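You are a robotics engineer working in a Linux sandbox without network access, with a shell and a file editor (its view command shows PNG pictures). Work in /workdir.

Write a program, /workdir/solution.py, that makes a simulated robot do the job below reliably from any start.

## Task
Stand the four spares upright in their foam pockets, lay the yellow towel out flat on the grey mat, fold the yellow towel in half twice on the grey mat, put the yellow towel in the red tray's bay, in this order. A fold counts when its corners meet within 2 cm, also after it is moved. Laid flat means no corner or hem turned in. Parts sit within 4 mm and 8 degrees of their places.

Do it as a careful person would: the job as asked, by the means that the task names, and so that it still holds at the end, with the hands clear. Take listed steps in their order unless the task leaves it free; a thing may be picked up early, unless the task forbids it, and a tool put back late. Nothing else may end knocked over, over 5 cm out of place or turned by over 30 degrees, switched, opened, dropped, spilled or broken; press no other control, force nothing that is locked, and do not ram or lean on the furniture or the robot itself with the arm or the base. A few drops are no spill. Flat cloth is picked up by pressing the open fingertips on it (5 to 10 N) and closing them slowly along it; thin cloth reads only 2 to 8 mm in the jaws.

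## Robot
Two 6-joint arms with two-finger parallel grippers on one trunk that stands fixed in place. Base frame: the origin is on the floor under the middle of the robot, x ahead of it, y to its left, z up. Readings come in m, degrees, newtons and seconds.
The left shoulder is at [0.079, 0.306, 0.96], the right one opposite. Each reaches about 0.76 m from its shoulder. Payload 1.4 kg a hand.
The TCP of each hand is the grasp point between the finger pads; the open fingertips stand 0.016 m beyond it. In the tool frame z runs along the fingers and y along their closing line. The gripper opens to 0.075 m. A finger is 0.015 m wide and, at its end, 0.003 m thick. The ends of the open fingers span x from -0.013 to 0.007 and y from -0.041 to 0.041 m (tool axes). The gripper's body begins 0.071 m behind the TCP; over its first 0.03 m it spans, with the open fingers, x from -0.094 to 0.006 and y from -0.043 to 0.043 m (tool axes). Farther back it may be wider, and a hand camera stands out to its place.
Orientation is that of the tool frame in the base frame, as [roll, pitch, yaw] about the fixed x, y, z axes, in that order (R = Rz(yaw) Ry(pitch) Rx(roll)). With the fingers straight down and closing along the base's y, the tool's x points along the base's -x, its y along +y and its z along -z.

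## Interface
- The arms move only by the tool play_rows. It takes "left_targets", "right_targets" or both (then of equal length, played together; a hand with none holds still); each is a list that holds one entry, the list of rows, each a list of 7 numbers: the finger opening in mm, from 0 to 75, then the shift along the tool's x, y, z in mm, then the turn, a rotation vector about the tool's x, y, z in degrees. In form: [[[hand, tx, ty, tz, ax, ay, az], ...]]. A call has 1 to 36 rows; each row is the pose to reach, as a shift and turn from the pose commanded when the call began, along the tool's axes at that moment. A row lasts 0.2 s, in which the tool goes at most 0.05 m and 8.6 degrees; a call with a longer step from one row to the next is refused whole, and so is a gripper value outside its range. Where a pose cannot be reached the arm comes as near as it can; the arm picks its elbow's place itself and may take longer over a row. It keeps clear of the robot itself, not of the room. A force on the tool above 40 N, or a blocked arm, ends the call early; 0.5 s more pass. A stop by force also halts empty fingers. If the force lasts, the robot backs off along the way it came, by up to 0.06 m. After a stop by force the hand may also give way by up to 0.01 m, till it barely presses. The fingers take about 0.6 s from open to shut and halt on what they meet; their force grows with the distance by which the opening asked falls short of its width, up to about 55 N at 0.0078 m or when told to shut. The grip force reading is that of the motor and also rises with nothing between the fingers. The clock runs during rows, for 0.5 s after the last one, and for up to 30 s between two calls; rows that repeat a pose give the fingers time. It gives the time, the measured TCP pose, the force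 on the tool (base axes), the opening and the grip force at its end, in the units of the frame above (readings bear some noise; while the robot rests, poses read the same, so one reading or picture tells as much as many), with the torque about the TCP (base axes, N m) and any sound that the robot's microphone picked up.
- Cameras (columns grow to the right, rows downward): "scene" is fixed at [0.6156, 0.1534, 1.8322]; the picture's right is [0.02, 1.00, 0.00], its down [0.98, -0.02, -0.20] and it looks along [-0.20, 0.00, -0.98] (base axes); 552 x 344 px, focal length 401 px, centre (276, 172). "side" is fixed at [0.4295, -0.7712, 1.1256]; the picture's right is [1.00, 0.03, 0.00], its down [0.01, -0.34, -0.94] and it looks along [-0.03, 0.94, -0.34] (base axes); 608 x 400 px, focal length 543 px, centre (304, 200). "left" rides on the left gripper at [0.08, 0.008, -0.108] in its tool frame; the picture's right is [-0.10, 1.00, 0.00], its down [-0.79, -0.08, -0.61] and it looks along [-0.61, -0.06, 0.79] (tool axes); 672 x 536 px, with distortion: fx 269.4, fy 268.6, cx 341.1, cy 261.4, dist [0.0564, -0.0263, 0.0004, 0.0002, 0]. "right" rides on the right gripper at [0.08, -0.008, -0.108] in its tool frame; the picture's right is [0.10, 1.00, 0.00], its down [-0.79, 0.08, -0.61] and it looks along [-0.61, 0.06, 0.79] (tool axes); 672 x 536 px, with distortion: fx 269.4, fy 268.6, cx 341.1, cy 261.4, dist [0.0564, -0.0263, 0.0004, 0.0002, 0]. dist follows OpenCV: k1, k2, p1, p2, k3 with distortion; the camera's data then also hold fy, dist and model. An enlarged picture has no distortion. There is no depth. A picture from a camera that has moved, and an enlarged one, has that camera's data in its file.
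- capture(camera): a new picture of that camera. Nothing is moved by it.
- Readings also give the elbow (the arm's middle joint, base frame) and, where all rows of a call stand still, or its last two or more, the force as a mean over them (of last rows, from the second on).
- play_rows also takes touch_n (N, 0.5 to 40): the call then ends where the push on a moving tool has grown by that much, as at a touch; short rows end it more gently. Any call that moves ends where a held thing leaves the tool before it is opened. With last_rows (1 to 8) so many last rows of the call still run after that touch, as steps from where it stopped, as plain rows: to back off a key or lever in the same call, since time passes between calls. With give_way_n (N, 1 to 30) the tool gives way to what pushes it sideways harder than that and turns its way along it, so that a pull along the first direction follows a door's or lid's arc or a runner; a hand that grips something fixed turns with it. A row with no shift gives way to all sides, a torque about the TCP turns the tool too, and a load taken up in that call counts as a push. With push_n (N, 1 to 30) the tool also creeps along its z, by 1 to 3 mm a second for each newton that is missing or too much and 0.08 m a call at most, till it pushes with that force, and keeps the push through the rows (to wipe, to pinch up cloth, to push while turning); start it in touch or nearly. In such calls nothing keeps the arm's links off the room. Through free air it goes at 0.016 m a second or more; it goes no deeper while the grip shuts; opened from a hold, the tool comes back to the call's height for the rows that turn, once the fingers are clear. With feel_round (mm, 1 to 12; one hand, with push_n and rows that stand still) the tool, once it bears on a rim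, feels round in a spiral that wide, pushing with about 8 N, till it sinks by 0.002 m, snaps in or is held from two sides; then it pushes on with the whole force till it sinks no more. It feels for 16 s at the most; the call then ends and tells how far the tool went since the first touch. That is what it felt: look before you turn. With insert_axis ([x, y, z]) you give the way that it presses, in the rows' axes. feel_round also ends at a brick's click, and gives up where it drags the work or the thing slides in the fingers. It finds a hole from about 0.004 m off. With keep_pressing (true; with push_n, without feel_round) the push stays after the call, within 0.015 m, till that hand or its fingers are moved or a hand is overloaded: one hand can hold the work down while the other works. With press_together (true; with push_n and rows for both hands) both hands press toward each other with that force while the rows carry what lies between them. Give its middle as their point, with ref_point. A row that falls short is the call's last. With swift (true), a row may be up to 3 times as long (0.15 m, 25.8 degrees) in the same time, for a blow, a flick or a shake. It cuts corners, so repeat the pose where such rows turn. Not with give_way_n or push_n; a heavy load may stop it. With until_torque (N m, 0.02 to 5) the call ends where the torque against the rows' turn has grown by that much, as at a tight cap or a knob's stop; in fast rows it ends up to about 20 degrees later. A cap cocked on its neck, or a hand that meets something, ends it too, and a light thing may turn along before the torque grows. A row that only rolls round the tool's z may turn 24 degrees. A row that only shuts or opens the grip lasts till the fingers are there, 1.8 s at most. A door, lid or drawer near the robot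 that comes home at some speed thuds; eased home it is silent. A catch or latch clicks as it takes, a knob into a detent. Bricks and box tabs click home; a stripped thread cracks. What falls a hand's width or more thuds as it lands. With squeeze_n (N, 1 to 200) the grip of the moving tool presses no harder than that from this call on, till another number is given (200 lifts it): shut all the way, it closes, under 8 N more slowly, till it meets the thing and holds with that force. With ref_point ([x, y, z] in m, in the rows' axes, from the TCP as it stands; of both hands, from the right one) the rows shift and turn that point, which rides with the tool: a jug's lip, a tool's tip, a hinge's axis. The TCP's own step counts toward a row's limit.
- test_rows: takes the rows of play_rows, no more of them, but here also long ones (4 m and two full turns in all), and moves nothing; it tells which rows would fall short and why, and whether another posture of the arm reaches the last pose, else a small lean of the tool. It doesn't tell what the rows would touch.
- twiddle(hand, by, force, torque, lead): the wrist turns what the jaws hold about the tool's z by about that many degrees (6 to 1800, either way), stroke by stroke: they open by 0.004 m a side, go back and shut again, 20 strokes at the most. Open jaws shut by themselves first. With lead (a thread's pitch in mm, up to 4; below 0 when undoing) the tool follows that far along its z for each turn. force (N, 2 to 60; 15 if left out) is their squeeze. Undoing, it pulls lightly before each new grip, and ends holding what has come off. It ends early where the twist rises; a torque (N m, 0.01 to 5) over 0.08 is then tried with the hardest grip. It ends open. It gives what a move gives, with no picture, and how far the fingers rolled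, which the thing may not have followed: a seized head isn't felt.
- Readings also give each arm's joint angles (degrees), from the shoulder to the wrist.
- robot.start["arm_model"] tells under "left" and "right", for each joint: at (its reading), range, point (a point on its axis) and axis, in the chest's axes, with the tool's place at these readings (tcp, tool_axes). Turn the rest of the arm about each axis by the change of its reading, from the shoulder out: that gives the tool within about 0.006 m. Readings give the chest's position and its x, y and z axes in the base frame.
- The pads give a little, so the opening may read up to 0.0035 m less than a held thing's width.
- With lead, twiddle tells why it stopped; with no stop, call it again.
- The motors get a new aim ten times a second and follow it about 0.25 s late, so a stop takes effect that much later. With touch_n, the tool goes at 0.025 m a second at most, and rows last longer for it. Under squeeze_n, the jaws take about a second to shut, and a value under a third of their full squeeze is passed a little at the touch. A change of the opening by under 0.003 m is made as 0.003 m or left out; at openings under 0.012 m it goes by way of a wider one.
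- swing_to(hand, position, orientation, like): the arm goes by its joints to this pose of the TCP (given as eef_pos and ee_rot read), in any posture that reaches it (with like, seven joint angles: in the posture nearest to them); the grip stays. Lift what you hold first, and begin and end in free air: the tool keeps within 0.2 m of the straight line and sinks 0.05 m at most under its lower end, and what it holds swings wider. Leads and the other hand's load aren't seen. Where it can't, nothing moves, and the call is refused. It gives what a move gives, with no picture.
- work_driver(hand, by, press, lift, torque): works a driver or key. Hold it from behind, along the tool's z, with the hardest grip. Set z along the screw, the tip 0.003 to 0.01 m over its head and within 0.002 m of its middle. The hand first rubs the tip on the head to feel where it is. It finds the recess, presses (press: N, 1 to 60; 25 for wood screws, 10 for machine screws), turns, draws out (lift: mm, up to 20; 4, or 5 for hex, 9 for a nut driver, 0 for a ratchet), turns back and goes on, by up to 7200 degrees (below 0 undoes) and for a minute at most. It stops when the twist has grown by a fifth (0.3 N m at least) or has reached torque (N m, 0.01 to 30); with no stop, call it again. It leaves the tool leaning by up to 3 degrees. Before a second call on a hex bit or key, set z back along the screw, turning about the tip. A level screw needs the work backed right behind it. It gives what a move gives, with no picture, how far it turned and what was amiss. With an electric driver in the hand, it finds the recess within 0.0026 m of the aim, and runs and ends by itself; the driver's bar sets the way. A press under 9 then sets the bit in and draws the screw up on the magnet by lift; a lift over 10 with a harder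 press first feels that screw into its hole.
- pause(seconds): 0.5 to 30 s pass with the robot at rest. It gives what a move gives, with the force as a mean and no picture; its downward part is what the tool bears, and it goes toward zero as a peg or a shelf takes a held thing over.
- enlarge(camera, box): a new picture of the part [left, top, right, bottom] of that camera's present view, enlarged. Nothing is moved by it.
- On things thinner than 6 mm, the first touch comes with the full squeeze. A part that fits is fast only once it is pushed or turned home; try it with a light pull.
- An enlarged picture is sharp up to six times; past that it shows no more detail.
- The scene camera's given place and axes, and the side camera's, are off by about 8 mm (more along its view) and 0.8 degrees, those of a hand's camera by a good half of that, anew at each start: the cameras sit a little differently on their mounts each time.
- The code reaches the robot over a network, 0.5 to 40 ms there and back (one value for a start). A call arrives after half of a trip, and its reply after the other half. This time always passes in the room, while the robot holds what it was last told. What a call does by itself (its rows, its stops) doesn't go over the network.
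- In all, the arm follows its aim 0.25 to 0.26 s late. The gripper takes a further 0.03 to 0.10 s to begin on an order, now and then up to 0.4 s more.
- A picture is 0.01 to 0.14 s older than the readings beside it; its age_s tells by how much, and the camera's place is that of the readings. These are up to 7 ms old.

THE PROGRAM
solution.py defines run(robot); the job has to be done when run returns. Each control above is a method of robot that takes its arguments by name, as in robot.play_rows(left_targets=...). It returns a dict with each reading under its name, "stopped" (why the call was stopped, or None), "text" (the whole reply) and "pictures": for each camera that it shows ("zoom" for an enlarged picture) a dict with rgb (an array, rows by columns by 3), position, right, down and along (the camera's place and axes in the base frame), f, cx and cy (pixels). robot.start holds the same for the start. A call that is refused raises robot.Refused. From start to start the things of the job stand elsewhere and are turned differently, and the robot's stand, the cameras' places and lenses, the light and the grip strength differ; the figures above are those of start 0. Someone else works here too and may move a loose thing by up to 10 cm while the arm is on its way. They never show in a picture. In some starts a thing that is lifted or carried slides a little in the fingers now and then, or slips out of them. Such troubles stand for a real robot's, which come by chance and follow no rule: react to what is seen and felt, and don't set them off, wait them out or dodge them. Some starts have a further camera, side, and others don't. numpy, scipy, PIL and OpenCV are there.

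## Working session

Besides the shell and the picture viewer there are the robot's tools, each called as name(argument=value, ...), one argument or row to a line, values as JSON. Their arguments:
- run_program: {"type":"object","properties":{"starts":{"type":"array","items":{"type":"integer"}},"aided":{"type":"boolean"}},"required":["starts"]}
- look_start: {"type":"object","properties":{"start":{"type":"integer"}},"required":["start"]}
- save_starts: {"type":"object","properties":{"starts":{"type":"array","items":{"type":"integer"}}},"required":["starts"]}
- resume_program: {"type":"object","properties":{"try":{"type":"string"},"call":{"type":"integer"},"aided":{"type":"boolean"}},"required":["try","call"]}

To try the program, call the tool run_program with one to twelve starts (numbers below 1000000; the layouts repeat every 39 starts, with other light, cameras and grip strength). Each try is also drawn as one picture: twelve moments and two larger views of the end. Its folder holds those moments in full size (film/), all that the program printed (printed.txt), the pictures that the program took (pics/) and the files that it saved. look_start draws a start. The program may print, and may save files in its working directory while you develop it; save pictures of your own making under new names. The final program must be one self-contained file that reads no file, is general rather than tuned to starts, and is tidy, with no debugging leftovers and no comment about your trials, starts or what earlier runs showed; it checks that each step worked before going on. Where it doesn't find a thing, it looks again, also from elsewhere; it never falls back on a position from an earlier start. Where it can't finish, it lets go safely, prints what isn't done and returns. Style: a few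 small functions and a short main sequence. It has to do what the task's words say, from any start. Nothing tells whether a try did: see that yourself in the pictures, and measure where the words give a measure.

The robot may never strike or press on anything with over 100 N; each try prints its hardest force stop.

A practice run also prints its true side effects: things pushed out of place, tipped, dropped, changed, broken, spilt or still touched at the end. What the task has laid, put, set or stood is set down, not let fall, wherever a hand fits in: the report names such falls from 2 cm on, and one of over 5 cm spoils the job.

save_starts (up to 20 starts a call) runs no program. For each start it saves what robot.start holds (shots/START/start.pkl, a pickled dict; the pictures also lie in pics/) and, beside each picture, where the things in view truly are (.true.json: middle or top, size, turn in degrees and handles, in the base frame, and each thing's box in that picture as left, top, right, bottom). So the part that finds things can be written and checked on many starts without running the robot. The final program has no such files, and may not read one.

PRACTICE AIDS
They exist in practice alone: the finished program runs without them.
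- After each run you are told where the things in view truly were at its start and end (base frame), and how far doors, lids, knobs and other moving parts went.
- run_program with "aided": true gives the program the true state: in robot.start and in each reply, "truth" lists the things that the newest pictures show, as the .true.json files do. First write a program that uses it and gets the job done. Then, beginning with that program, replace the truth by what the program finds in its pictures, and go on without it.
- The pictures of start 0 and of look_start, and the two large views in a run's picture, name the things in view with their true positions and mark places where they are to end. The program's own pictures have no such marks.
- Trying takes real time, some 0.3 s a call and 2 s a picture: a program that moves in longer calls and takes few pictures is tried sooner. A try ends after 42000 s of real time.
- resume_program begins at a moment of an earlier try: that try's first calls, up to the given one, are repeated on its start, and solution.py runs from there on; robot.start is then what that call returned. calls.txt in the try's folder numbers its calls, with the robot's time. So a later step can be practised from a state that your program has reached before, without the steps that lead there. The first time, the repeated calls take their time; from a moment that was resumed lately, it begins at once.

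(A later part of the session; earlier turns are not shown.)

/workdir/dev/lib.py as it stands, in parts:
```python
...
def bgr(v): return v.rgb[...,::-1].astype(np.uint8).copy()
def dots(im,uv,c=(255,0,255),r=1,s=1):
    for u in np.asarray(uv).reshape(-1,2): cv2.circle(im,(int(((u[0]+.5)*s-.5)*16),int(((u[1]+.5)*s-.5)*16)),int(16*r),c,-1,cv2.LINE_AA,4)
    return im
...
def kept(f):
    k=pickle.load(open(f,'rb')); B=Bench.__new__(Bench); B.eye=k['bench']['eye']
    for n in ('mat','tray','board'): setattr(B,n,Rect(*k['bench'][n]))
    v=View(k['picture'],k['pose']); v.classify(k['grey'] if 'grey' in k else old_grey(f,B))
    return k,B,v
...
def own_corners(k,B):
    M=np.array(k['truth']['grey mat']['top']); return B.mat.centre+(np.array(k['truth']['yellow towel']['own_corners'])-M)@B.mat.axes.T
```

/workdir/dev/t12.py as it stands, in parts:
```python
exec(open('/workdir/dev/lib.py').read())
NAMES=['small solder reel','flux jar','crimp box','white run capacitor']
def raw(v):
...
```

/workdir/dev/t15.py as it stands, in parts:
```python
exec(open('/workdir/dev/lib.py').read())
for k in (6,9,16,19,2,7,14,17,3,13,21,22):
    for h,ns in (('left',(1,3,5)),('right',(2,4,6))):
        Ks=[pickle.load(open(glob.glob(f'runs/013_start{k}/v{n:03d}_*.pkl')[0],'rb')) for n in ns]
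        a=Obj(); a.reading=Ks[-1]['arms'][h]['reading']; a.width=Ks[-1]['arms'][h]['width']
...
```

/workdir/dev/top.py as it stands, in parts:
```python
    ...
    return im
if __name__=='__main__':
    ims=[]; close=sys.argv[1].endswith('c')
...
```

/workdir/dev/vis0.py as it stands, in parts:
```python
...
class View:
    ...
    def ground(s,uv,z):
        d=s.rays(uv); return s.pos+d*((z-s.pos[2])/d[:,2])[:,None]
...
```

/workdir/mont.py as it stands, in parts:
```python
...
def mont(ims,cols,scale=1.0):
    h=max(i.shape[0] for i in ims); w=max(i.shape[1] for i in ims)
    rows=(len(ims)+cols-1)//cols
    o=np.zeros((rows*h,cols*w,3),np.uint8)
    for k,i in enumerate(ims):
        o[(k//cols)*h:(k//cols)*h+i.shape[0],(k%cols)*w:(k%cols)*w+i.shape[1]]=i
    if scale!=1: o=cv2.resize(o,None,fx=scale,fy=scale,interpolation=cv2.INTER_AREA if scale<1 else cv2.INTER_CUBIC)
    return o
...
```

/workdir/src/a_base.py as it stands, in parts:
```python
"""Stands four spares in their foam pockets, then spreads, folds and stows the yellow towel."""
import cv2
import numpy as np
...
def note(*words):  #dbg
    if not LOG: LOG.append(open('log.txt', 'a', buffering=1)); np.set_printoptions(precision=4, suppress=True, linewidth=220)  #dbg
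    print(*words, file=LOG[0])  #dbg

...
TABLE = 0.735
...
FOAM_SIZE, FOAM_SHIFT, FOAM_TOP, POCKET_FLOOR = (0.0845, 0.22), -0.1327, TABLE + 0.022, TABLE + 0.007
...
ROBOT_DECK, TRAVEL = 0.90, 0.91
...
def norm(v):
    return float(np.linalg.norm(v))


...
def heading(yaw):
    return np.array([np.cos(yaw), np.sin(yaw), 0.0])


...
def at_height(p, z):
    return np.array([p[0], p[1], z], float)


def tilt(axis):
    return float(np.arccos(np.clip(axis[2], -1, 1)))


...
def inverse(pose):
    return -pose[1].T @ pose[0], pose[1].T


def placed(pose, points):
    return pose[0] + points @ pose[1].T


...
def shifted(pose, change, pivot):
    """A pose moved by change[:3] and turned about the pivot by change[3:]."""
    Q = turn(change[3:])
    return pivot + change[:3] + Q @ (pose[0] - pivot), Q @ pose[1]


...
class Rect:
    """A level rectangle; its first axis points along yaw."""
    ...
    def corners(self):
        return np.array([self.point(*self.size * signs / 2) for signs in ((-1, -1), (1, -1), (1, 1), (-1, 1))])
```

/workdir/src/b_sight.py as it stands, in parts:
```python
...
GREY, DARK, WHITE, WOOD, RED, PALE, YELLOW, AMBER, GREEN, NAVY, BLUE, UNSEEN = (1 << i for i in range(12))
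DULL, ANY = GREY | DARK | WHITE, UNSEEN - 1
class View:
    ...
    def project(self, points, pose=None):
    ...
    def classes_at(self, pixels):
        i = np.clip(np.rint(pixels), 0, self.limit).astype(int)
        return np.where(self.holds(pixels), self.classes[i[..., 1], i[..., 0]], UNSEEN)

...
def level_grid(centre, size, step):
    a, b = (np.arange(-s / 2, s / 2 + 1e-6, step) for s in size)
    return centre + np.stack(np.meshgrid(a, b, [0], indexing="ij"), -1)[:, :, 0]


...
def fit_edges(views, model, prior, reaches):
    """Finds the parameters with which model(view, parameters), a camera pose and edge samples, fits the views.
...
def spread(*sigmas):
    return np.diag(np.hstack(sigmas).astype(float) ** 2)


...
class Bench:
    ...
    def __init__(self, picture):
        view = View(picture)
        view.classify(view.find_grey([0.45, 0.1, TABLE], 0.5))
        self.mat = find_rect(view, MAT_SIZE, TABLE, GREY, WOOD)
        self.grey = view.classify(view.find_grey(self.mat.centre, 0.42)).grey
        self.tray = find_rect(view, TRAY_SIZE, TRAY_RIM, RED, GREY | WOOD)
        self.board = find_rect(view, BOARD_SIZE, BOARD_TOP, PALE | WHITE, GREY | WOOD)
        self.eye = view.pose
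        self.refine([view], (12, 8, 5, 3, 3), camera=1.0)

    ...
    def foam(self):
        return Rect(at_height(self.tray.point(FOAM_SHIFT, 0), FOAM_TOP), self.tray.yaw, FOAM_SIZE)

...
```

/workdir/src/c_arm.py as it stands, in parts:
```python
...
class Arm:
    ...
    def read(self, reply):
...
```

View /workdir/v/a.png

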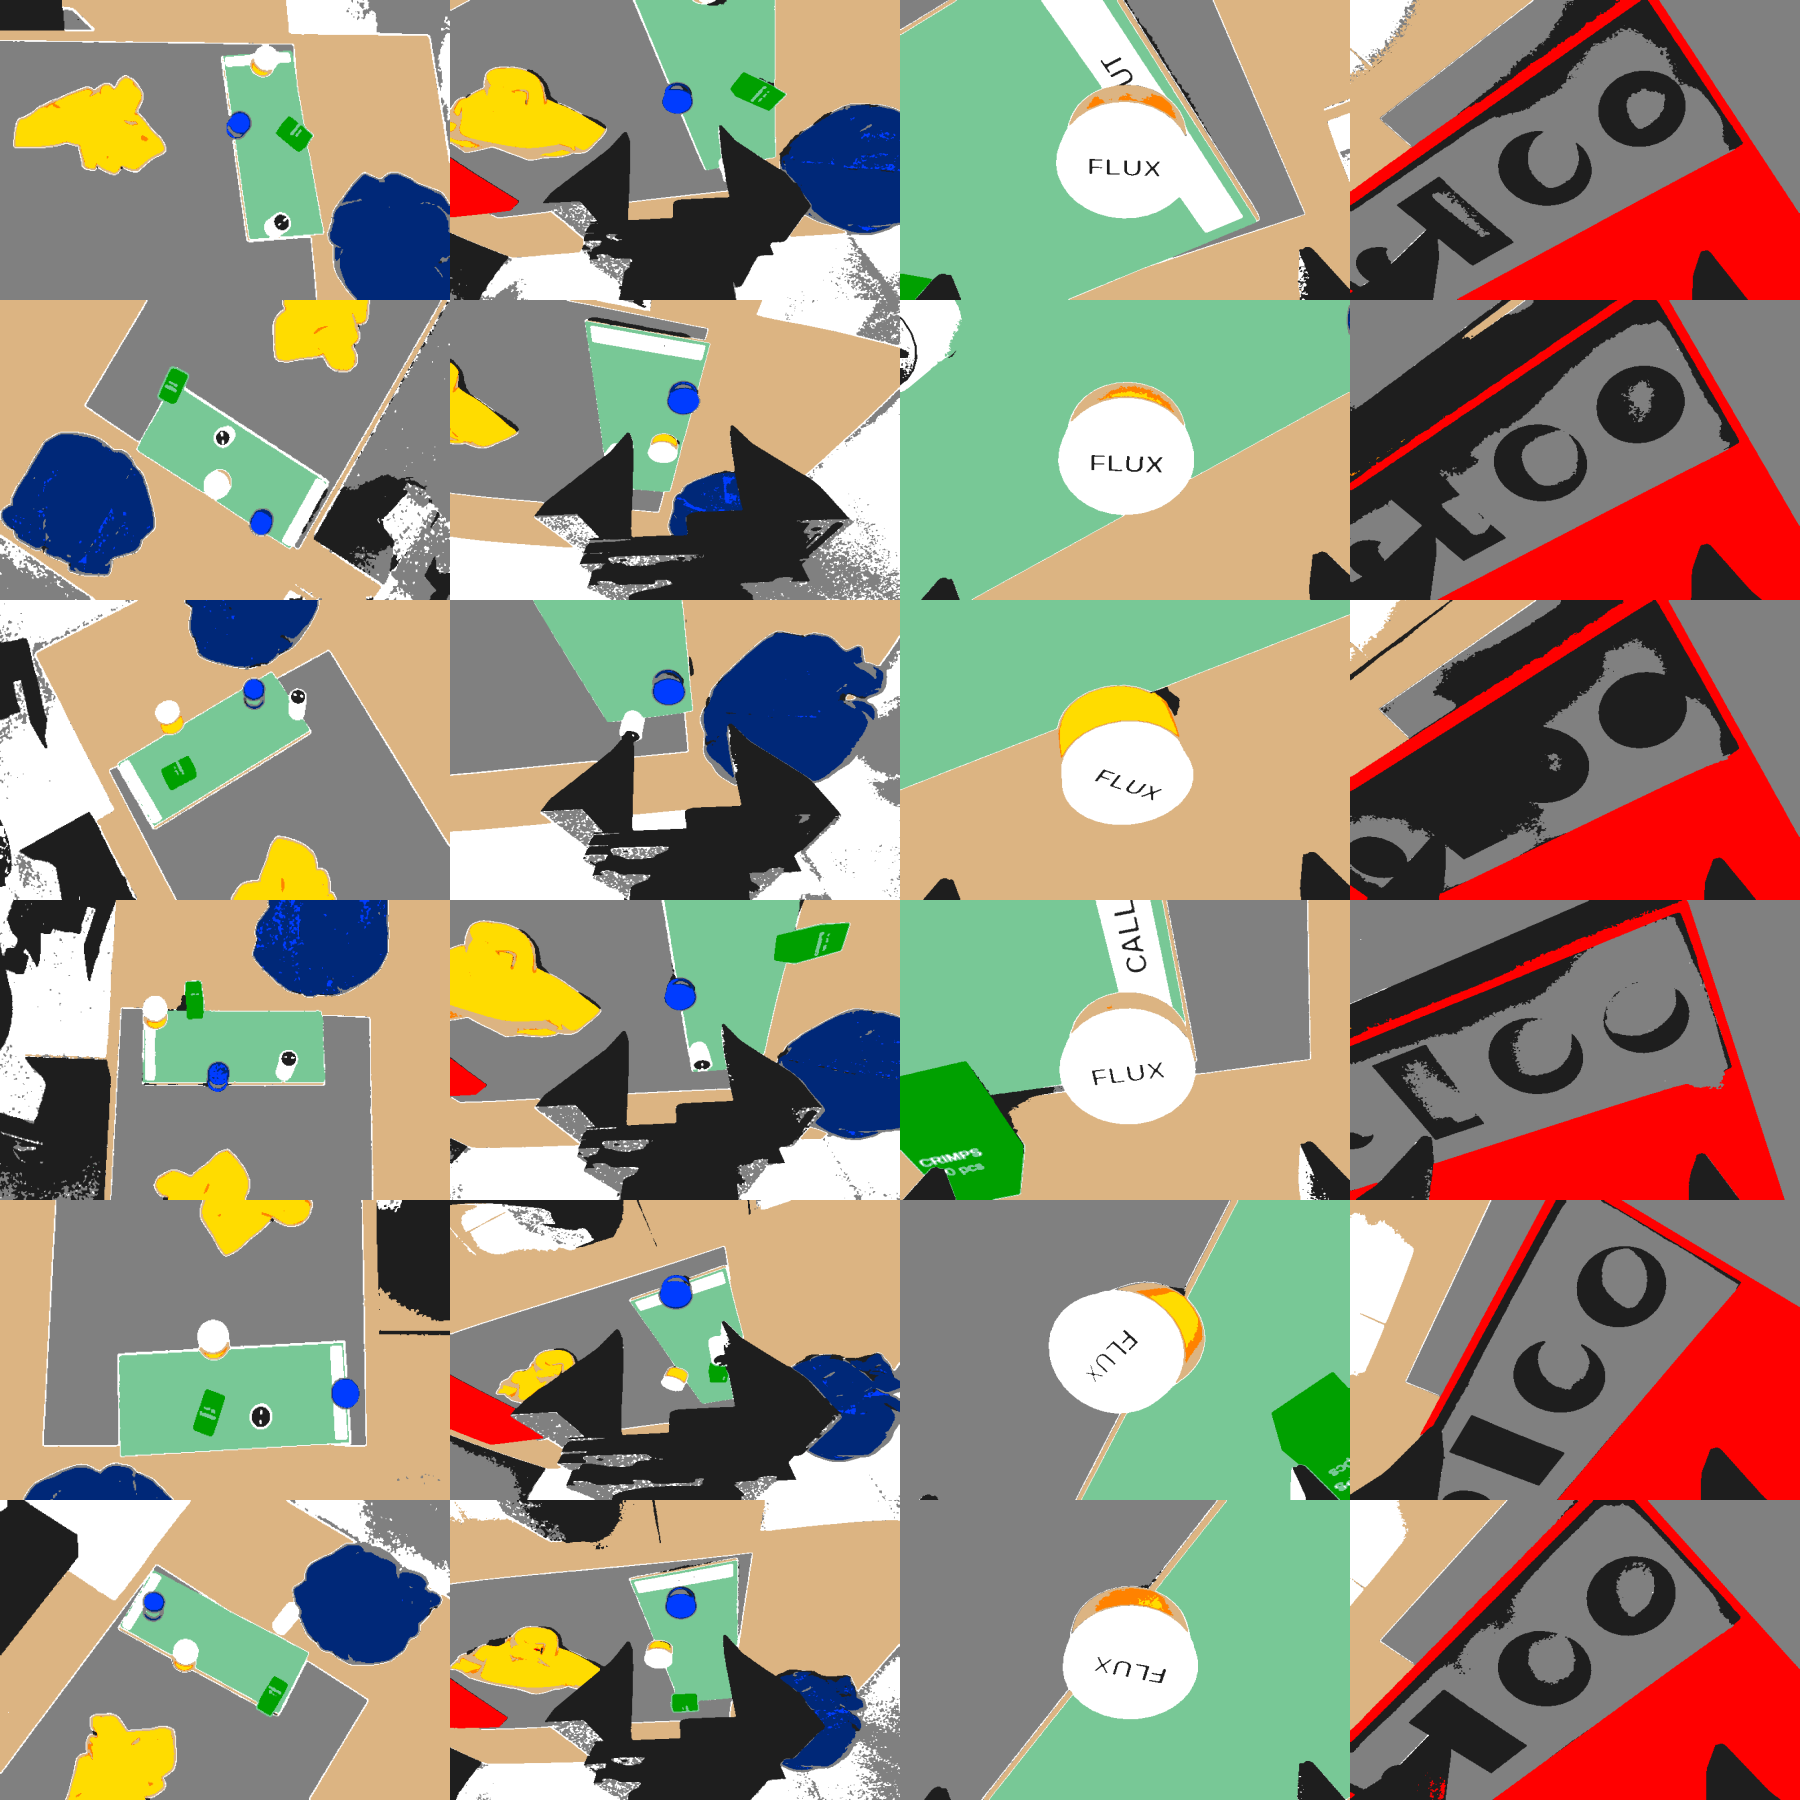

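```bash
cd /workdir; sed -i 's/BOARD_TOP, PALE | WHITE, GREY | WOOD)/BOARD_TOP, PALE, GREY | WOOD)/' src/b_sight.py
cat > src/d_room.py <<'EOF'


# ---------------------------------------------------------------- room for the hands

def hand_points(opening):
    """Points on the outside of a hand, in tool axes from the middle between its fingertips."""
    points = [[0.087 + a, b, -0.133 + c] for a, b, c in 0.017 * np.r_[np.eye(3), -np.eye(3)]]
    points += [[x, 0, -0.135] for x in (0.02, 0.045)]
    for up in (0.0, 0.008, 0.016, 0.026, 0.04, 0.056, 0.071):
        back, thick = np.interp(up, [0, 0.04, 0.058, 0.071], [0.009, 0.04, 0.06, 0.094]), 0.003 + 0.54 * up
        for x in np.linspace(0.007, -back, 2 + int(back / 0.012)):
            points += [[x, side * (opening / 2 + t), -up] for side in (-1, 1) for t in (0, thick / 2, thick)]
    points += [[x, y, -0.08] for x in (-0.094, -0.044, 0.006) for y in (-0.043, 0, 0.043)]
    points += [[-0.044 + 0.035 * a, 0.035 * b, -up] for a, b, _ in map(heading, range(6)) for up in (0.13, 0.19)]
    return np.array(points)


class Terrain:
    """A map of the heights on the bench."""

    STEP, MIDDLE, SIZE = 0.002, np.array([0.5, 0.1, TABLE]), (1.0, 1.6)

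    def __init__(self, bench):
        self.grid = level_grid(self.MIDDLE, self.SIZE, self.STEP)
        self.tops = np.full(self.grid.shape[:2], TABLE, np.float32)
        for rect in (bench.board, bench.tray, bench.foam, bench.bay, Rect([0, 0, ROBOT_DECK], 0, (0.38, 0.88))):
            self.cover(rect.corners(), rect.centre[2])

    def cells(self, points):
        cells = np.rint((np.asarray(points)[..., :2] - self.grid[0, 0, :2]) / self.STEP).astype(np.int32)
        return np.clip(cells, 0, np.subtract(self.tops.shape, 1), dtype=np.int32)

    def cover(self, points, top):
        cv2.fillConvexPoly(self.tops, cv2.convexHull(self.cells(points)[:, ::-1].copy()), float(top))

    def heap_up(self, view, colour, height):
        """Adds the heaps of cloth of this colour that a view shows."""
        mask = (view.classes_at(view.project(self.grid + 0.015 * Z)) & colour > 0).astype(np.uint8)
        mask = cv2.morphologyEx(mask, cv2.MORPH_CLOSE, np.ones((5, 5)))
        depth = cv2.distanceTransform(cv2.morphologyEx(mask, cv2.MORPH_OPEN, np.ones((13, 13))), cv2.DIST_L2, 3)
        self.tops = np.maximum(self.tops, TABLE + np.minimum(height, np.sqrt(depth * self.STEP * 2.2 * height)))

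    def including(self, spares):
        terrain = copy.copy(self)
        terrain.tops = self.tops.copy()
        for points in (placed(spare.pose, spare.hull) for spare in spares if spare.pose):
            terrain.cover(points, points[:, 2].max())
        return terrain

    def at(self, points):
        cells = self.cells(points)
        return self.tops[cells[..., 0], cells[..., 1]]

    def gaps(self, points, margin=0.0):
        """How high points are above the highest ground within a margin."""
        shifts = margin * np.array([X, Y, -X, -Y]) if margin else [0.0]
        return points[..., 2] - np.max([self.at(points + shift) for shift in shifts], 0)
EOF
cat > src/e_spare_sight.py <<'EOF'


# ---------------------------------------------------------------- finding the spares

POCKET_PLAY = 0.0016
HONEY = YELLOW | AMBER


def section(size):
    """32 points anticlockwise round a circle or, if the size's sides differ, a rectangle."""
    ring = np.array([heading(k * np.pi / 16) for k in range(32)])
    return ring / (1 if size[0] == size[1] else np.abs(ring).max(1, keepdims=True)) * [size[0], size[1], 0] / 2


def edge_rows(starts, ends, inner, outer):
    along = ends - starts
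    return np.c_[starts + along / 2, along / np.linalg.norm(along, axis=1, keepdims=True), inner, outer]


def moved_edges(edges, pose):
    return np.c_[placed(pose, edges[:, :3]), edges[:, 3:6] @ pose[1].T, edges[:, 6:]]


def fit_pose(view, edges, pose, prior, reaches):
    """The pose near this one at which edge samples, given in its frame, fit the view; and the share that agrees."""
    def model(_, x):
        return view.pose, moved_edges(edges, shifted(pose, x, pose[0]))

    change, _, support = fit_edges([view], model, prior, reaches)
    return shifted(pose, change, pose[0]), support / len(edges)


class Spare:
    """A spare: its shape as a mesh of coloured faces, the place of its pocket, and where it was last seen.

    Its surfaces run from the middle of its foot to that of its top, each to a share of its width and height."""

    def __init__(self, name, size, pocket, mark, surfaces, crest=0.0):
        self.name, self.size, self.pocket, self.mark = name, np.array(size), pocket, mark
        self.round, self.pose, self.seated = size[0] == size[1], None, False
        profile, colours = [np.zeros(2)], []
        for width, height, colour in surfaces:
            count = int(norm((profile[-1] - (width, height)) * [size[1] / 2, size[2]]) / 0.005) + 1
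            profile += list(np.linspace(profile[-1], (width, height), count + 1)[1:])
            colours += [[colour] * 32] * count
        mesh = np.array([section(size) * width + (height - 0.5) * size[2] * Z for width, height in profile])
        self.quads = np.array([mesh[:-1], np.roll(mesh[:-1], -1, 1), np.roll(mesh[1:], -1, 1), mesh[1:]])
        self.middles = self.quads.mean(0)
        self.normals = np.cross(self.quads[2] - self.quads[0], self.quads[3] - self.quads[1]) / 2
        self.sure = np.array(colours)
        self.maybe = np.select([self.sure == 0, self.sure == HONEY], [ANY, HONEY | WOOD], self.sure)
        self.hull = np.vstack([section(size)[::2] + up * Z for up in np.linspace(-0.5, 0.5, 4) * size[2]])
        self.hull = np.vstack([self.hull, (size[2] / 2 + crest) * Z])

    def match(self, view, centres, turns):
        """For each pose, the area of the faces that show in their colours less that of those that don't."""
        middles, normals = (v.reshape(-1, 3)[::3] for v in (self.middles, self.normals))
        sure, maybe = self.sure.ravel()[::3], self.maybe.ravel()[::3]
        sight = (view.pose[0] - centres)[:, None] @ turns - middles
        area = ((sight * normals).sum(2) / np.linalg.norm(sight, axis=2)).clip(0)
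        classes = view.classes_at(view.project(centres[:, None] + middles @ turns.transpose(0, 2, 1)))
        return (area * (1 * (classes & sure > 0) - (classes & (maybe | UNSEEN) == 0))).sum(1), area @ (sure > 0)

    def likeness(self, view, pose):
        gain, area = self.match(view, pose[0][None], pose[1][None])
        return gain[0] / area[0]

    def search(self, view, seed, ground):
        """The pose, resting on the ground near the seed, that best matches the view's colours."""
        random = np.random.default_rng(0)
        leans = random.choice([0, 0.33, np.pi / 2, np.pi], 800, p=[0.25, 0.25, 0.42, 0.08])
        spins, azimuths = random.integers(0, 4, 800) * np.pi / 2, random.uniform(0, 2 * np.pi, 800)
        turns = Rotation.from_euler("zxz", np.c_[spins, leans, azimuths]).as_matrix()
        centres = seed + random.normal(0, 0.007, (800, 3))
        for scatter in (1.0, 0.8, 0.5, 0.35, 0.2, 0):
            centres[:, 2] -= ground.gaps(centres[:, None] + self.hull @ turns.transpose(0, 2, 1)).min(1)
            fits = self.match(view, centres, turns)[0] * (1 + 0.02 * turns[:, 2, 2])
            best = np.tile(np.argsort(-fits)[:20], 14)
            nudges = random.normal(0, scatter, (280, 6)) * (np.arange(280) >= 20)[:, None]
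            centres = centres[best] + 0.003 * nudges[:, :3]
            turns = Rotation.from_rotvec(0.15 * nudges[:, 3:]).as_matrix() @ turns[best]
            turns[-40:] *= [1, -1, -1]
        return centres[0], turns[0]

    def edges(self, eye):
        """Samples of the outline and of the borders between colours, as seen from an eye in the spare's frame."""
        facing, rows = ((eye - self.middles) * self.normals).sum(2) > 0, []
        for k, shift in enumerate(((1, 0), (0, -1), (-1, 0), (0, 1))):
            starts, ends = self.quads[k], self.quads[(k + 1) % 4]
            open_to, sure, maybe = (np.roll(v, shift, (0, 1)) for v in (facing, self.sure, self.maybe))
            shown = facing & (self.sure > 0) & (starts != ends).any(2) & (~open_to | (sure > 0) & (sure != self.sure))
            outer = np.where(open_to, maybe, ANY & ~self.sure)
            rows.append(edge_rows(starts[shown], ends[shown], self.maybe[shown], outer[shown]))
        return np.vstack(rows)

    def fit(self, view, pose, doubt=0.003):
        """The pose near this one at which the spare's edges fit a close view."""
        pixel = norm(view.pose[0] - pose[0]) / view.focal[0]
        for reaches in (np.array([1.2, 0.7]) * doubt / pixel + 2, (6, 4, 3)):
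            edges = self.edges(placed(inverse(pose), view.pose[0]))
            pose, _ = fit_pose(view, edges, pose, spread([doubt] * 3, [40 * doubt] * 3), np.int32(reaches))
        return pose

    def find(self, view, ground, near=None, others=()):
        """Looks for the spare near a point or, without one, all over the view; tells whether it was found."""
        best = 0.45, None
        for seed in [near] if near is not None else self.seeds(view, others):
            pose = self.search(view, seed, ground)
            ring = view.classes_at(view.project(pose[0] + section((0.09, 0.09))))
            likeness = self.likeness(view, pose) - 0.8 * np.mean(ring & np.bitwise_or.reduce(self.mark) > 0)
            note("   find", self.name, seed, pose[0], round(np.degrees(tilt(pose[1][:, 2]))), round(likeness, 2))  #dbg
            if likeness > best[0] and all(norm(pose[0] - other) > 0.022 for other in others):
                best = likeness, pose
            if best[0] > 0.8:
                break
        self.pose = best[1]
        return self.pose is not None

    def seeds(self, view, others):
        """The places where the spare's marking colour stands out most."""
        grid = level_grid([0.5, 0.1, TABLE + 0.03], (0.66, 1.2), 0.003)
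        mask = (view.classes_at(view.project(grid)) & self.mark > 0).astype(np.float32)
        peaks = cv2.GaussianBlur(mask, (0, 0), 3.5) - 1.5 * cv2.GaussianBlur(mask, (0, 0), 12)
        for _ in range(4):
            for point in others:
                peaks[np.linalg.norm((grid - point)[..., :2], axis=2) < 0.025] = -1
            others = [grid.reshape(-1, 3)[peaks.argmax()]]
            yield others[0]

    def seat(self, foam):
        """The spare's pose in its pocket."""
        return at_height(foam.point(0, self.pocket), POCKET_FLOOR + self.size[2] / 2), foam.axes


def make_spares():
    return [Spare("crimp box", (0.052, 0.028, 0.032), -0.028, GREEN, [(1, 0, GREEN), (1, 1, GREEN), (0, 1, GREEN)]),
            Spare("flux jar", (0.042, 0.042, 0.034), 0.030, WHITE,
                  [(1, 0, HONEY), (1, 0.74, HONEY), (1, 1, WHITE), (0, 1, WHITE)]),
            Spare("solder reel", (0.036, 0.036, 0.034), 0.084, BLUE,
                  [(1, 0, BLUE), (1, 0.07, BLUE), (1, 0.8, 0), (1, 0.93, ANY & ~BLUE), (1, 1, BLUE), (0, 1, BLUE)]),
            Spare("capacitor", (0.030, 0.030, 0.048), -0.082, WHITE,
                  [(1, 0, WHITE), (1, 1, WHITE), (0.87, 1, WHITE), (0, 1, DARK)], crest=0.008)]
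EOF
sed -i 's/^import cv2$/import copy\n\nimport cv2/' src/a_base.py
cat > dev/t16.py <<'EOF'
exec(open('/workdir/dev/lib.py').read())
TN={'crimp box':'crimp box','flux jar':'flux jar','solder reel':'small solder reel','capacitor':'white run capacitor'}
NEAR={'solder reel':14,'flux jar':18,'crimp box':22,'capacitor':24}
ims=[]
def draw(v,s,pose,half=0.045,size=300):
    u=v.project(pose[0]); sc=size/2/(half*v.focal[0]/norm(v.pose[0]-pose[0])); M=np.float32([[sc,0,size/2-sc*u[0]],[0,sc,size/2-sc*u[1]]])
    im=cv2.warpAffine(gain(bgr(v)),M,(size,size),flags=cv2.INTER_CUBIC); e=moved_edges(s.edges(placed(inverse(pose),v.pose[0])),pose)
    return dots(im,v.project(e[:,:3])@M[:,:2].T+M[:,2],(255,0,255),1)
if __name__=='__main__':
  for k in map(int,sys.argv[1:]):
    G=lambda n:kept(glob.glob(f'runs/013_start{k}/v{n:03d}_*.pkl')[0])
    K,B,v=G(7); ground=Terrain(B); others=[]; M=np.array(K['truth']['grey mat']['top'])
    for s in make_spares():
        t=K['truth'][TN[s.name]]; c=B.mat.centre+(np.array(t['centre'])-M)@B.mat.axes.T
        t0=time.time(); ok=s.find(v,ground,others=others); dt=time.time()-t0
        if not ok: print(k,s.name,'NOT FOUND'); continue
        others.append(s.pose[0]); mid=lambda p:p[0]+p[1][:,2]*(0.004 if s.name=='capacitor' else 0)
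        line=f"{k} {s.name:12s} tilt {t['tilt']:2d} | scene {((mid(s.pose)-c)*1000).round(1)} {np.degrees(tilt(s.pose[1][:,2])):.0f} L{s.likeness(v,s.pose):.2f} {dt:.2f}s"
        K2,B2,w=G(NEAR[s.name]); t0=time.time(); ok=s.find(w,ground,near=s.pose[0])
        if not ok: print(line,'NEAR NOT FOUND'); continue
        p=s.fit(w,s.pose); dt=time.time()-t0
        print(line,f"| near {((mid(s.pose)-c)*1000).round(1)} {np.degrees(tilt(s.pose[1][:,2])):.0f} | fit {((mid(p)-c)*1000).round(1)} {np.degrees(tilt(p[1][:,2])):.1f} L{s.likeness(w,p):.2f} {dt:.2f}s")
        ims.append(draw(w,s,p))
  cv2.imwrite('v/a.png',mont(ims,6))
EOF
python3 dev/t16.py 6 9 16 19 2 7 14 17 3 13 21 22
```

```text
6 crimp box    tilt  0 | scene [1.5 0.6 2.6] 6 L0.95 0.07s | near [1.3 0.7 0.7] 84 | fit [ 0.4  0.7 -1.5] 84.1 L0.84 0.17s
6 flux jar     tilt  0 | scene [-0.8  1.5  0.9] 2 L0.88 0.37s | near [0.9 0.3 1.9] 5 | fit [0.2 0.1 1.4] 2.3 L0.89 0.09s
6 solder reel  tilt  0 | scene [-0.1  1.4  2.2] 13 L0.95 0.08s | near [0.7 0.4 2.2] 7 | fit [ 0.2 -0.1  0.3] 0.1 L0.94 0.08s
6 capacitor    tilt  0 | scene [ 2.3 -0.2  1.7] 8 L0.91 0.10s | near [ 1.5 -0.3  0.2] 1 | fit [-1.3 -1.2  4.7] 0.8 L0.90 0.08s
9 crimp box    tilt  0 | scene [ 1.  -0.5  0.6] 20 L0.95 0.07s | near [-0.7  0.  -1.4] 86 | fit [-1.4  0.7 -1. ] 82.3 L0.91 0.06s
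9 flux jar     tilt  0 | scene [-0.8  0.5  3.9] 12 L1.00 0.09s | near [-0.3 -0.4  2.5] 7 | fit [-0.8 -0.8  0.4] 2.4 L0.84 0.08s
9 solder reel  tilt  0 | scene [-1.3  0.3  2.4] 8 L0.98 0.08s | near [ 2.2 -0.3  5.2] 20 | fit [ 1.7 -0.7  4.2] 21.8 L0.84 0.07s
9 capacitor    tilt  0 | scene [0.3 1.4 0.8] 3 L0.90 0.24s | near [-0.5  0.   0. ] 0 | fit [-2.3 -0.6  3.4] 0.1 L0.94 0.08s
16 crimp box    tilt  0 | scene [-1.6 -0.8  6.3] 15 L0.94 0.07s | near [5.  2.6 0.8] 2 | fit [1.3 1.8 1.9] 1.4 L0.91 0.06s
16 flux jar     tilt 17 | scene [0.5 3.5 0.6] 16 L0.95 0.09s | near [2.  2.1 1.3] 15 | fit [2.3 2.2 0.2] 15.0 L0.99 0.08s
16 solder reel  tilt  0 | scene [1.7 0.8 0.6] 2 L0.86 0.08s | near [1.8 1.5 0.7] 2 | fit [0.4 1.8 2.1] 0.5 L0.91 0.07s
16 capacitor    tilt  0 | scene [2.1 0.3 0.4] 3 L0.92 0.09s | near [4.  0.3 0.5] 2 | fit [ 0.7 -0.3  5.4] 0.9 L0.91 0.08s
19 crimp box    tilt  0 | scene [-0.4  1.8  3.8] 172 L0.89 0.07s | near [ 2.4  2.3 -0.5] 86 | fit [ 2.2  2.2 -2.9] 83.5 L0.84 0.06s
19 flux jar     tilt 16 | scene [-0.4  1.3  0.4] 17 L0.92 0.09s | near [-9.2 13.1 -0.5] 14 | fit [-9.  13.3 -0.2] 12.6 L0.99 0.08s
19 solder reel  tilt  0 | scene [-0.6  0.5  2.1] 8 L0.98 0.08s | near [0.  0.1 1.4] 5 | fit [-0.9 -1.  -0.6] 0.2 L0.93 0.07s
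19 capacitor    tilt  0 | scene [-0.5  1.   0.3] 1 L0.88 0.09s | near [-0.5  0.8  0.6] 2 | fit [-2.3 -0.1  5.8] 0.3 L0.98 0.08s
2 crimp box    tilt  0 | scene [ 2.  -0.   3.2] 18 L1.00 0.07s | near [-0.2 -0.6 -0.1] 86 | fit [-1.7  0.9 -1.4] 83.6 L0.92 0.06s
2 flux jar     tilt 17 | scene [1.9 0.7 2.7] 16 L0.93 0.09s | near [-6.7 14.  -0.7] 13 | fit [-6.  13.6 -0.3] 13.3 L0.93 0.09s
2 solder reel  tilt  0 | scene [-2.6  2.7  3.6] 13 L0.98 0.08s | near [ 0.1 -0.4  2.1] 7 | fit [-0.   0.5 -0.7] 0.1 L0.98 0.07s
2 capacitor    tilt  0 | scene [0.6 1.2 0.3] 1 L0.91 0.16s | near [0.7 2.1 0.5] 2 | fit [-2.2  0.4  5.6] 0.5 L0.94 0.08s
7 crimp box    tilt  0 | scene [ 0.3 -1.7  5.3] 11 L0.92 0.06s | near [ 1.4 -0.3  0.2] 84 | fit [ 1.1 -0.  -0.7] 89.3 L0.84 0.06s
7 flux jar     tilt  0 | scene [1.  0.2 0.6] 3 L0.90 0.09s | near [-1.4  0.1  1.4] 4 | fit [-1.4  0.3 -0.3] 1.9 L0.91 0.08s
7 solder reel  tilt  0 | scene [2.7 0.6 2.3] 8 L0.92 0.08s | near [ 1.6 -1.2  0.7] 2 | fit [ 0.9 -0.2  1.8] 0.2 L0.87 0.07s
7 capacitor    tilt 90 | scene [-0.1  1.4  0.5] 89 L1.00 0.09s | near [0.4 2.4 3.2] 100 | fit [-0.4  1.7  3.7] 93.0 L0.93 0.08s
14 crimp box    tilt 16 | scene [-0.3 -1.6  3.6] 92 L0.99 0.07s | near [-0.9  1.7  1. ] 10 | fit [-1.2  0.8  0.3] 15.7 L0.92 0.06s
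14 flux jar     tilt  0 | scene [0.4 1.4 1.3] 4 L0.87 0.09s | near [-0.8  4.   6.3] 21 | fit [0.1 4.8 4.4] 18.9 L0.93 0.08s
14 solder reel  tilt  0 | scene [0.4 0.2 0.2] 9 L0.73 0.30s | near [-1.5  1.   2.1] 7 | fit [-0.9  1.  -0.7] 0.2 L0.96 0.08s
14 capacitor    tilt  0 | scene [0.7 1.3 0.7] 3 L0.97 0.09s | near [-0.   0.4  0.5] 2 | fit [-2.2 -0.6  5.1] 0.1 L0.97 0.08s
17 crimp box    tilt  0 | scene [-0.1  1.1  2.9] 7 L0.93 0.07s | near [-1.5  2.4  1.1] 4 | fit [-3.7 -0.4  2.3] 0.8 L0.91 0.06s
17 flux jar     tilt 20 | scene [-0.2 -2.  -0.3] 18 L0.90 0.09s | near [-2.2 -0.1  0.2] 20 | fit [-2.2  0.2  0.6] 19.1 L0.95 0.08s
17 solder reel  tilt  0 | scene [ 1.4 -0.9  1.2] 4 L0.98 0.08s | near [ 0.1 -2.9  1.1] 5 | fit [-0.3 -1.9 -1.7] 0.2 L1.00 0.07s
17 capacitor    tilt  0 | scene [-0.5  0.1  0.3] 1 L1.00 0.32s | near [-3.4  0.8  0.7] 3 | fit [-5.5  0.1  6.8] 0.1 L0.94 0.08s
3 crimp box    tilt  0 | scene [1.  0.2 2.8] 6 L0.97 0.07s | near [1.5 0.  2.8] 6 | fit [ 0.5 -1.  -0.1] 0.6 L0.92 0.06s
3 flux jar     tilt  0 | scene [-0.8 -0.4  1.1] 3 L0.87 0.09s | near [ 0.2 -0.7  1.8] 5 | fit [ 0.1 -0.8 -0.4] 1.9 L0.92 0.08s
3 solder reel  tilt  0 | scene [-1.   0.4  0.5] 2 L0.91 0.08s | near [1.  0.8 1.5] 5 | fit [ 0.6  0.6 -1.5] 1.4 L0.95 0.08s
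3 capacitor    tilt 90 | scene [-1.6  9.5  0.5] 92 L0.99 0.09s | near [-2.7 -1.6  3.8] 102 | fit [-2.5 -1.5  4.3] 98.7 L0.98 0.08s
13 crimp box    tilt 18 | scene [-1.8  1.3  4.9] 97 L0.88 0.07s | near [-0.9 -0.8  0.1] 24 | fit [-1.5 -0.9  1.3] 17.5 L0.93 0.06s
13 flux jar     tilt  0 | scene [-1.   0.9  2.3] 7 L0.88 0.16s | near [1.2 7.5 1.5] 4 | fit [ 1.3  7.4 -2. ] 1.8 L0.89 0.08s
13 solder reel  tilt  0 | scene [-3.  -0.4  3.9] 14 L1.00 0.08s | near [ 0.7 -0.7  0.8] 2 | fit [ 0.3 -0.4 -0.3] 0.1 L0.96 0.07s
13 capacitor    tilt 90 | scene [0.4 2.8 5.5] 108 L1.00 0.09s | near [-1.9  3.6  1.9] 96 | fit [-2.6  1.8  4.4] 96.4 L0.95 0.09s
21 crimp box    tilt  0 | scene [-0.6  2.   1.7] 3 L0.94 0.07s | near [ 1.6  1.5 -0.8] 89 | fit [ 2.6  1.  -2.7] 82.6 L0.94 0.06s
21 flux jar     tilt  0 | scene [-1.4  1.   0.3] 3 L0.91 0.08s | near [-0.5  2.2  1. ] 3 | fit [-0.4  1.5  0.1] 2.0 L0.88 0.08s
21 solder reel  tilt  0 | scene [ 0.8 -1.6  2.3] 8 L0.87 0.08s | near [ 0.1 -0.6  0.5] 2 | fit [-0.3 -0.2 -1. ] 0.3 L0.96 0.07s
21 capacitor    tilt 90 | scene [-0.9 -0.6  0.9] 93 L1.00 0.09s | near [ 1.6  2.8 -0. ] 90 | fit [ 1.6  2.1 -1.2] 93.4 L0.96 0.08s
22 crimp box    tilt  0 | scene [-0.7  0.9  4.2] 11 L0.85 0.12s | near [ 0.8  1.5 -1.2] 89 | fit [-0.2 -1.4 -2.8] 84.2 L0.86 0.06s
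22 flux jar     tilt 17 | scene [ 0.4 -1.1  0.6] 15 L0.86 0.09s | near [-0.4  0.3  0.9] 13 | fit [ 1.7  1.1 -2.8] 14.9 L0.96 0.08s
22 solder reel  tilt 90 | scene [-5.6  0.3  1.8] 83 L0.83 0.08s | near [ 0.1 -0.2  0.3] 89 | fit [ 1.3 -0.3 -3.5] 88.4 L0.95 0.07s
22 capacitor    tilt  0 | scene [-138.2  228.2  -19.9] 97 L1.00 0.31s NEAR NOT FOUND
```

View /workdir/v/a.png

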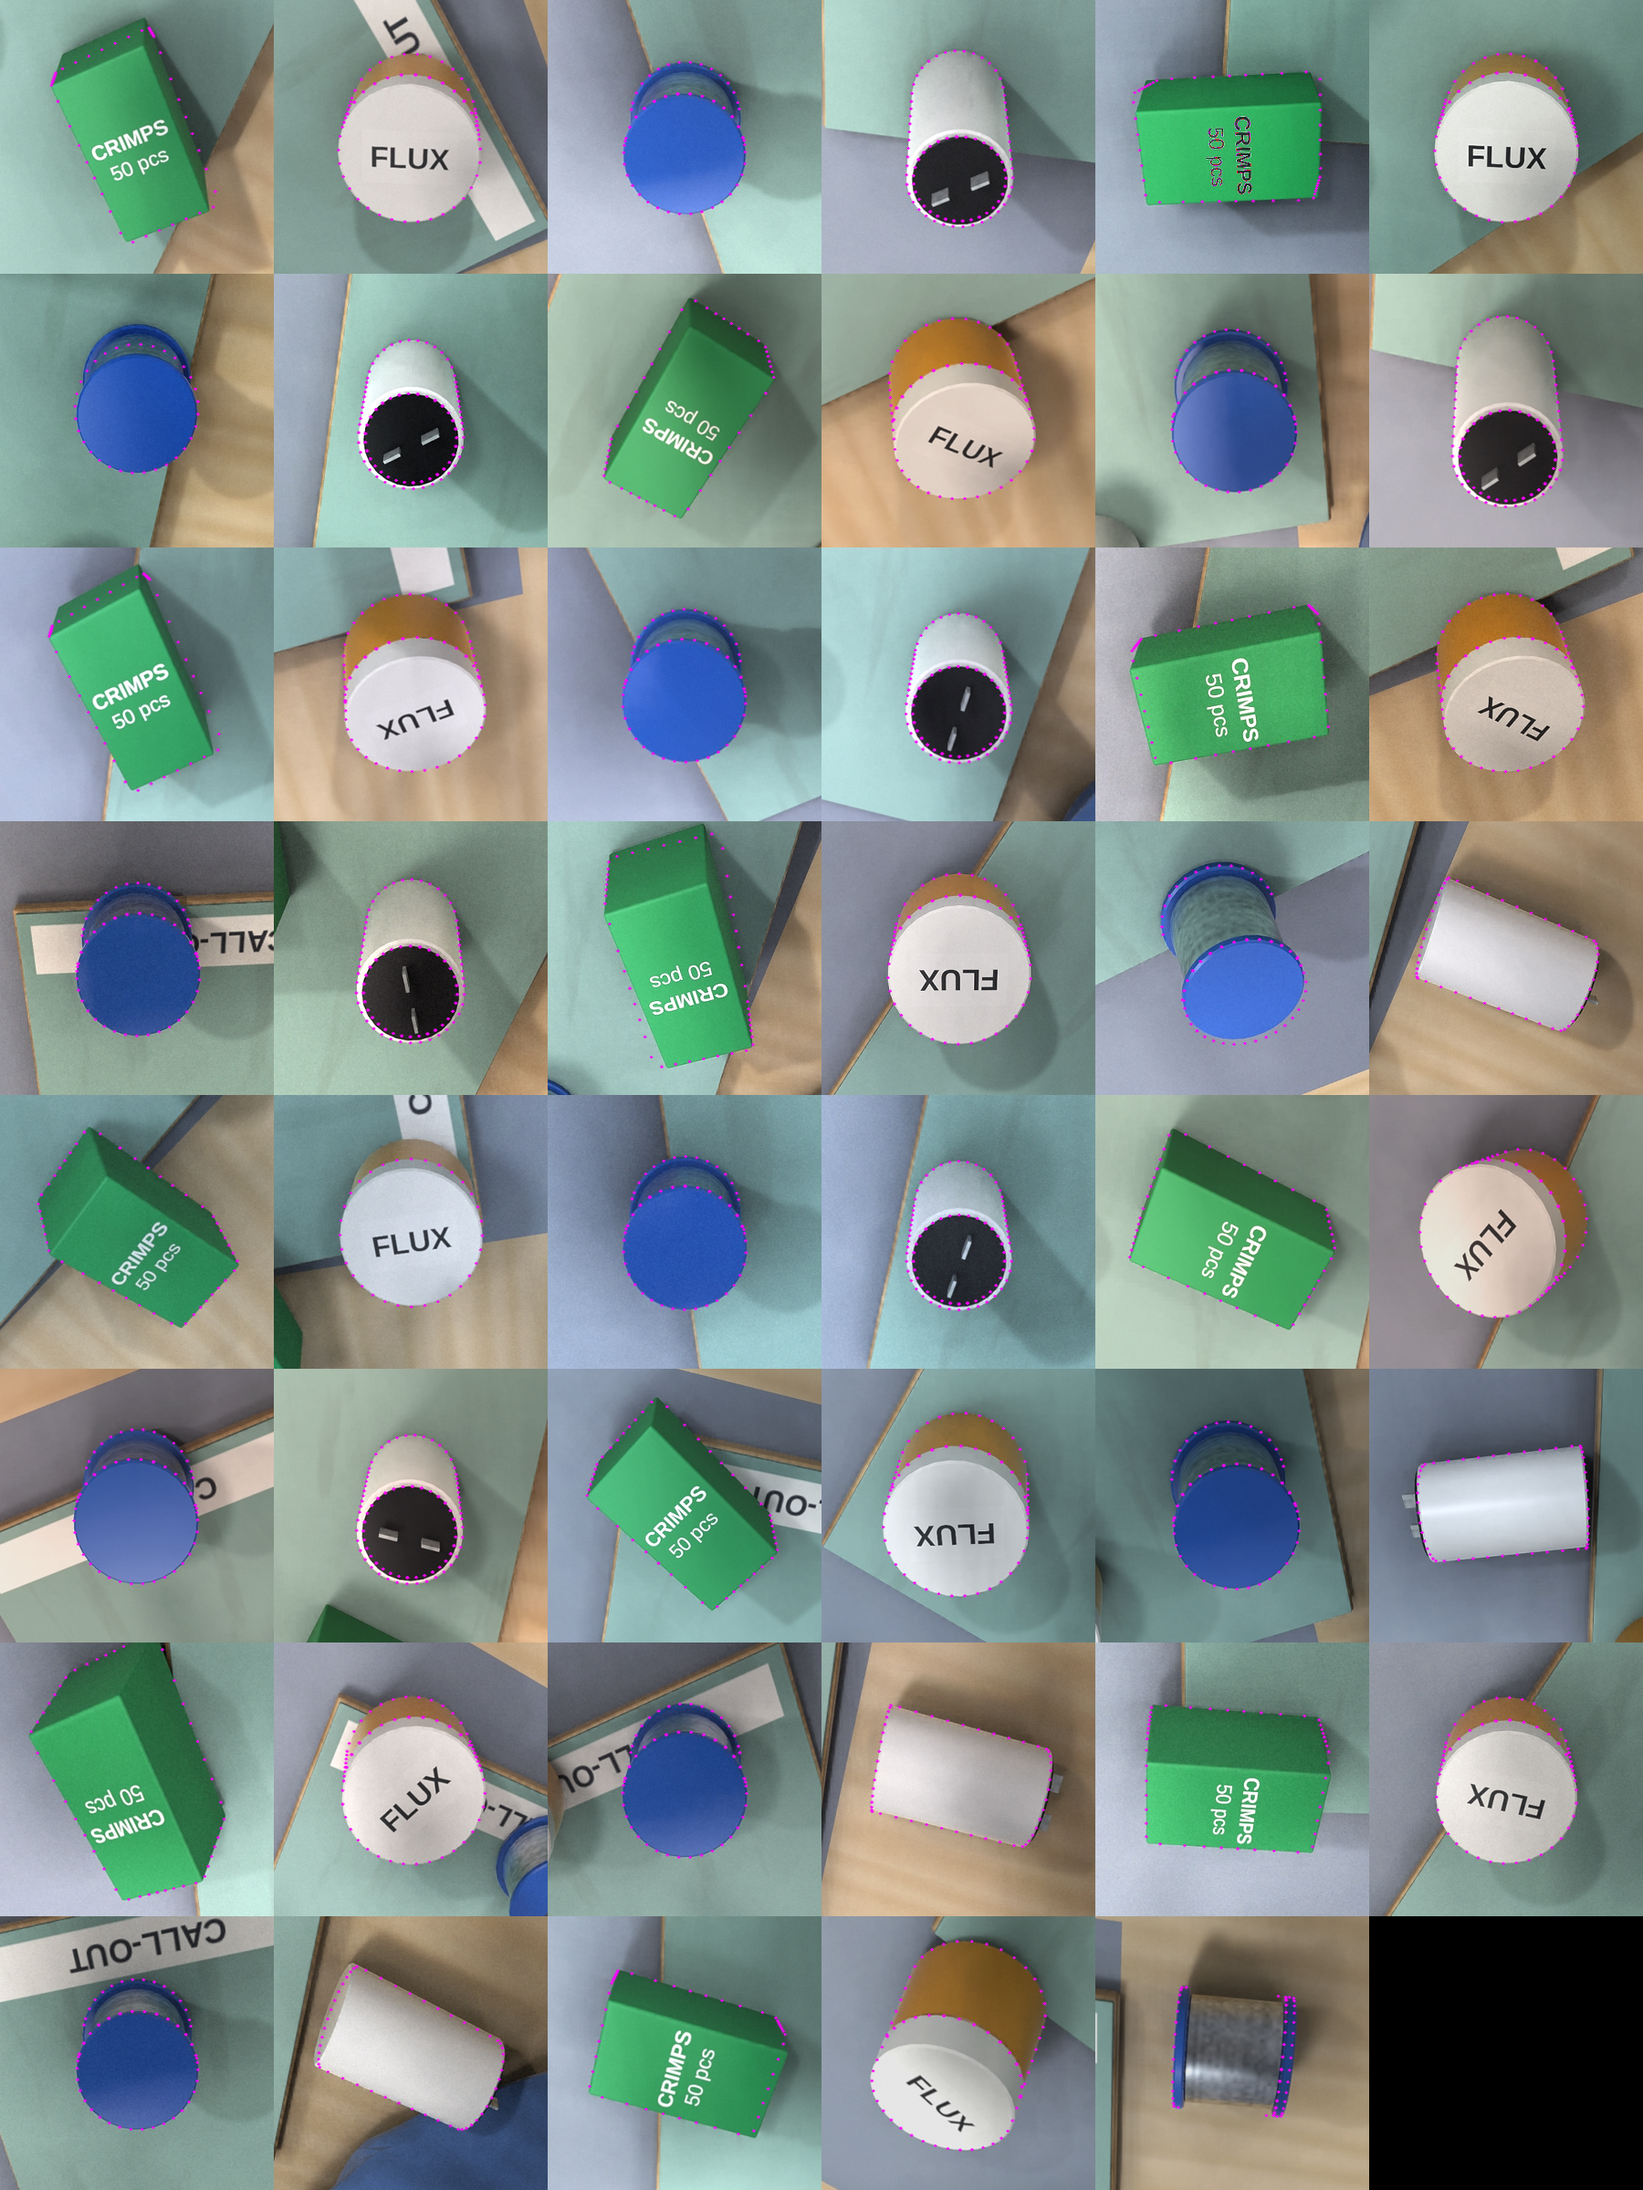

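```bash
cd /workdir; for k in 19 2 13 14; do echo == $k; grep -m 14 "look left" runs/013_start$k/log.txt | head -8; done
```

```text
== 19
   look left 195 d [3.7 4.6 0.8] [ 1.   0.5 -0.3] sd [0.8 0.8 0.5]
   look left 109 d [ 2.8 -2.8  0.5] [-0.  -0.2  0.2] sd [1.1 1.  0.6]
   look left 130 d [ 0.7 -1.   0.7] [ 0.3  0.1 -0.2] sd [0.8 1.  0.4]
   look left 116 d [-2.1  1.  -1.1] [-0.2  0.1 -0.2] sd [1.2 0.4 0.7]
   look left 18 d [0. 0. 0.] [-0.3  0.2  0. ] sd [3.2 2.1 1.8]
   look left 83 d [ 0.3 -2.6  1.9] [-0.3 -0.1  0. ] sd [0.8 1.  1.1]
   look left 82 d [ 0.  -2.5  0.1] [-0.5  0.2  0.5] sd [1.6 1.  0.8]
   look left 94 d [ 0.8  1.9 -0.8] [ 0.8 -0.2 -0.3] sd [1.5 0.7 0.8]
== 2
   look left 252 d [ -8.7 -14.8  -1.1] [-0.6  0.7 -2.9] sd [0.8 0.5 0.6]
   look left 125 d [ 4.1 -1.6  1.2] [-0.1 -0.   0.4] sd [1.6 0.8 0.8]
   look left 148 d [-0.8 -0.5 -0.7] [ 0.1  0.3 -0.2] sd [0.7 0.6 0.5]
   look left 187 d [-5.1 -1.6  1.5] [ 0.2 -0.3 -0.4] sd [0.4 0.5 0.9]
   look left 17 d [0. 0. 0.] [ 0.  -0.3 -0. ] sd [1.2 1.4 1.3]
   look left 113 d [-1.3 -2.3 -0.4] [-0.7  0.3  0.2] sd [1.3 0.7 0.7]
   look left 101 d [-2.5  1.5 -1.4] [-0.1  0.3  0.5] sd [1.3 0.7 0.6]
   look left 72 d [ 1.5  2.4 -0.9] [ 0.6 -0.2  0. ] sd [1.7 1.3 1. ]
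== 13
   look left 256 d [-10.3  -1.5   2.8] [ 2.5 -0.7 -0.8] sd [0.6 0.5 0.5]
   look left 109 d [ 0.1 -0.9 -1.4] [0.  0.1 0.2] sd [1.5 1.7 0.8]
   look left 146 d [0.8 0.  0.8] [ 0.2  0.2 -0.1] sd [0.7 0.9 0.4]
   look left 221 d [0.3 0.8 2.3] [-0.1 -0.5 -0.1] sd [0.4 0.4 0.8]
   look left 81 d [-0.4 -3.8 -0.6] [-0.6  0.  -0.3] sd [0.7 1.4 1.4]
   look left 115 d [-3.4 -0.1 -4.2] [0.1 0.5 0.1] sd [1.  1.2 1.4]
   look left 88 d [ 1.3 -0.8  2.3] [-0.  -0.1  0. ] sd [1.4 0.8 0.8]
== 14
   look left 216 d [8.4 5.8 1.3] [ 1.9 -0.  -2.9] sd [0.9 0.6 0.6]
   look left 91 d [-0.   1.3 -2. ] [0.2 0.  0.4] sd [1.8 1.  1.1]
   look left 123 d [-1.   0.1 -0.3] [ 0.1  0.1 -0.2] sd [0.8 0.6 0.6]
   look left 112 d [ 1.  -2.7  2.1] [-0.2  0.  -0.2] sd [1.3 0.5 0.8]
   look left 52 d [-0.6 -2.8  0.5] [-0.1 -0.1  0.1] sd [1.3 1.8 1.2]
   look left 58 d [ 0.2 -1.6 -1.3] [-0.3  0.2 -0.2] sd [1.4 1.1 1.3]
   look left 106 d [ 1.  -1.2  1.3] [ 0.1  0.1 -0.4] sd [1.4 0.9 1. ]
   look left 116 d [ 3.8  1.5 -0.2] [ 0.4 -0.3  0.4] sd [0.9 0.7 0.6]
```

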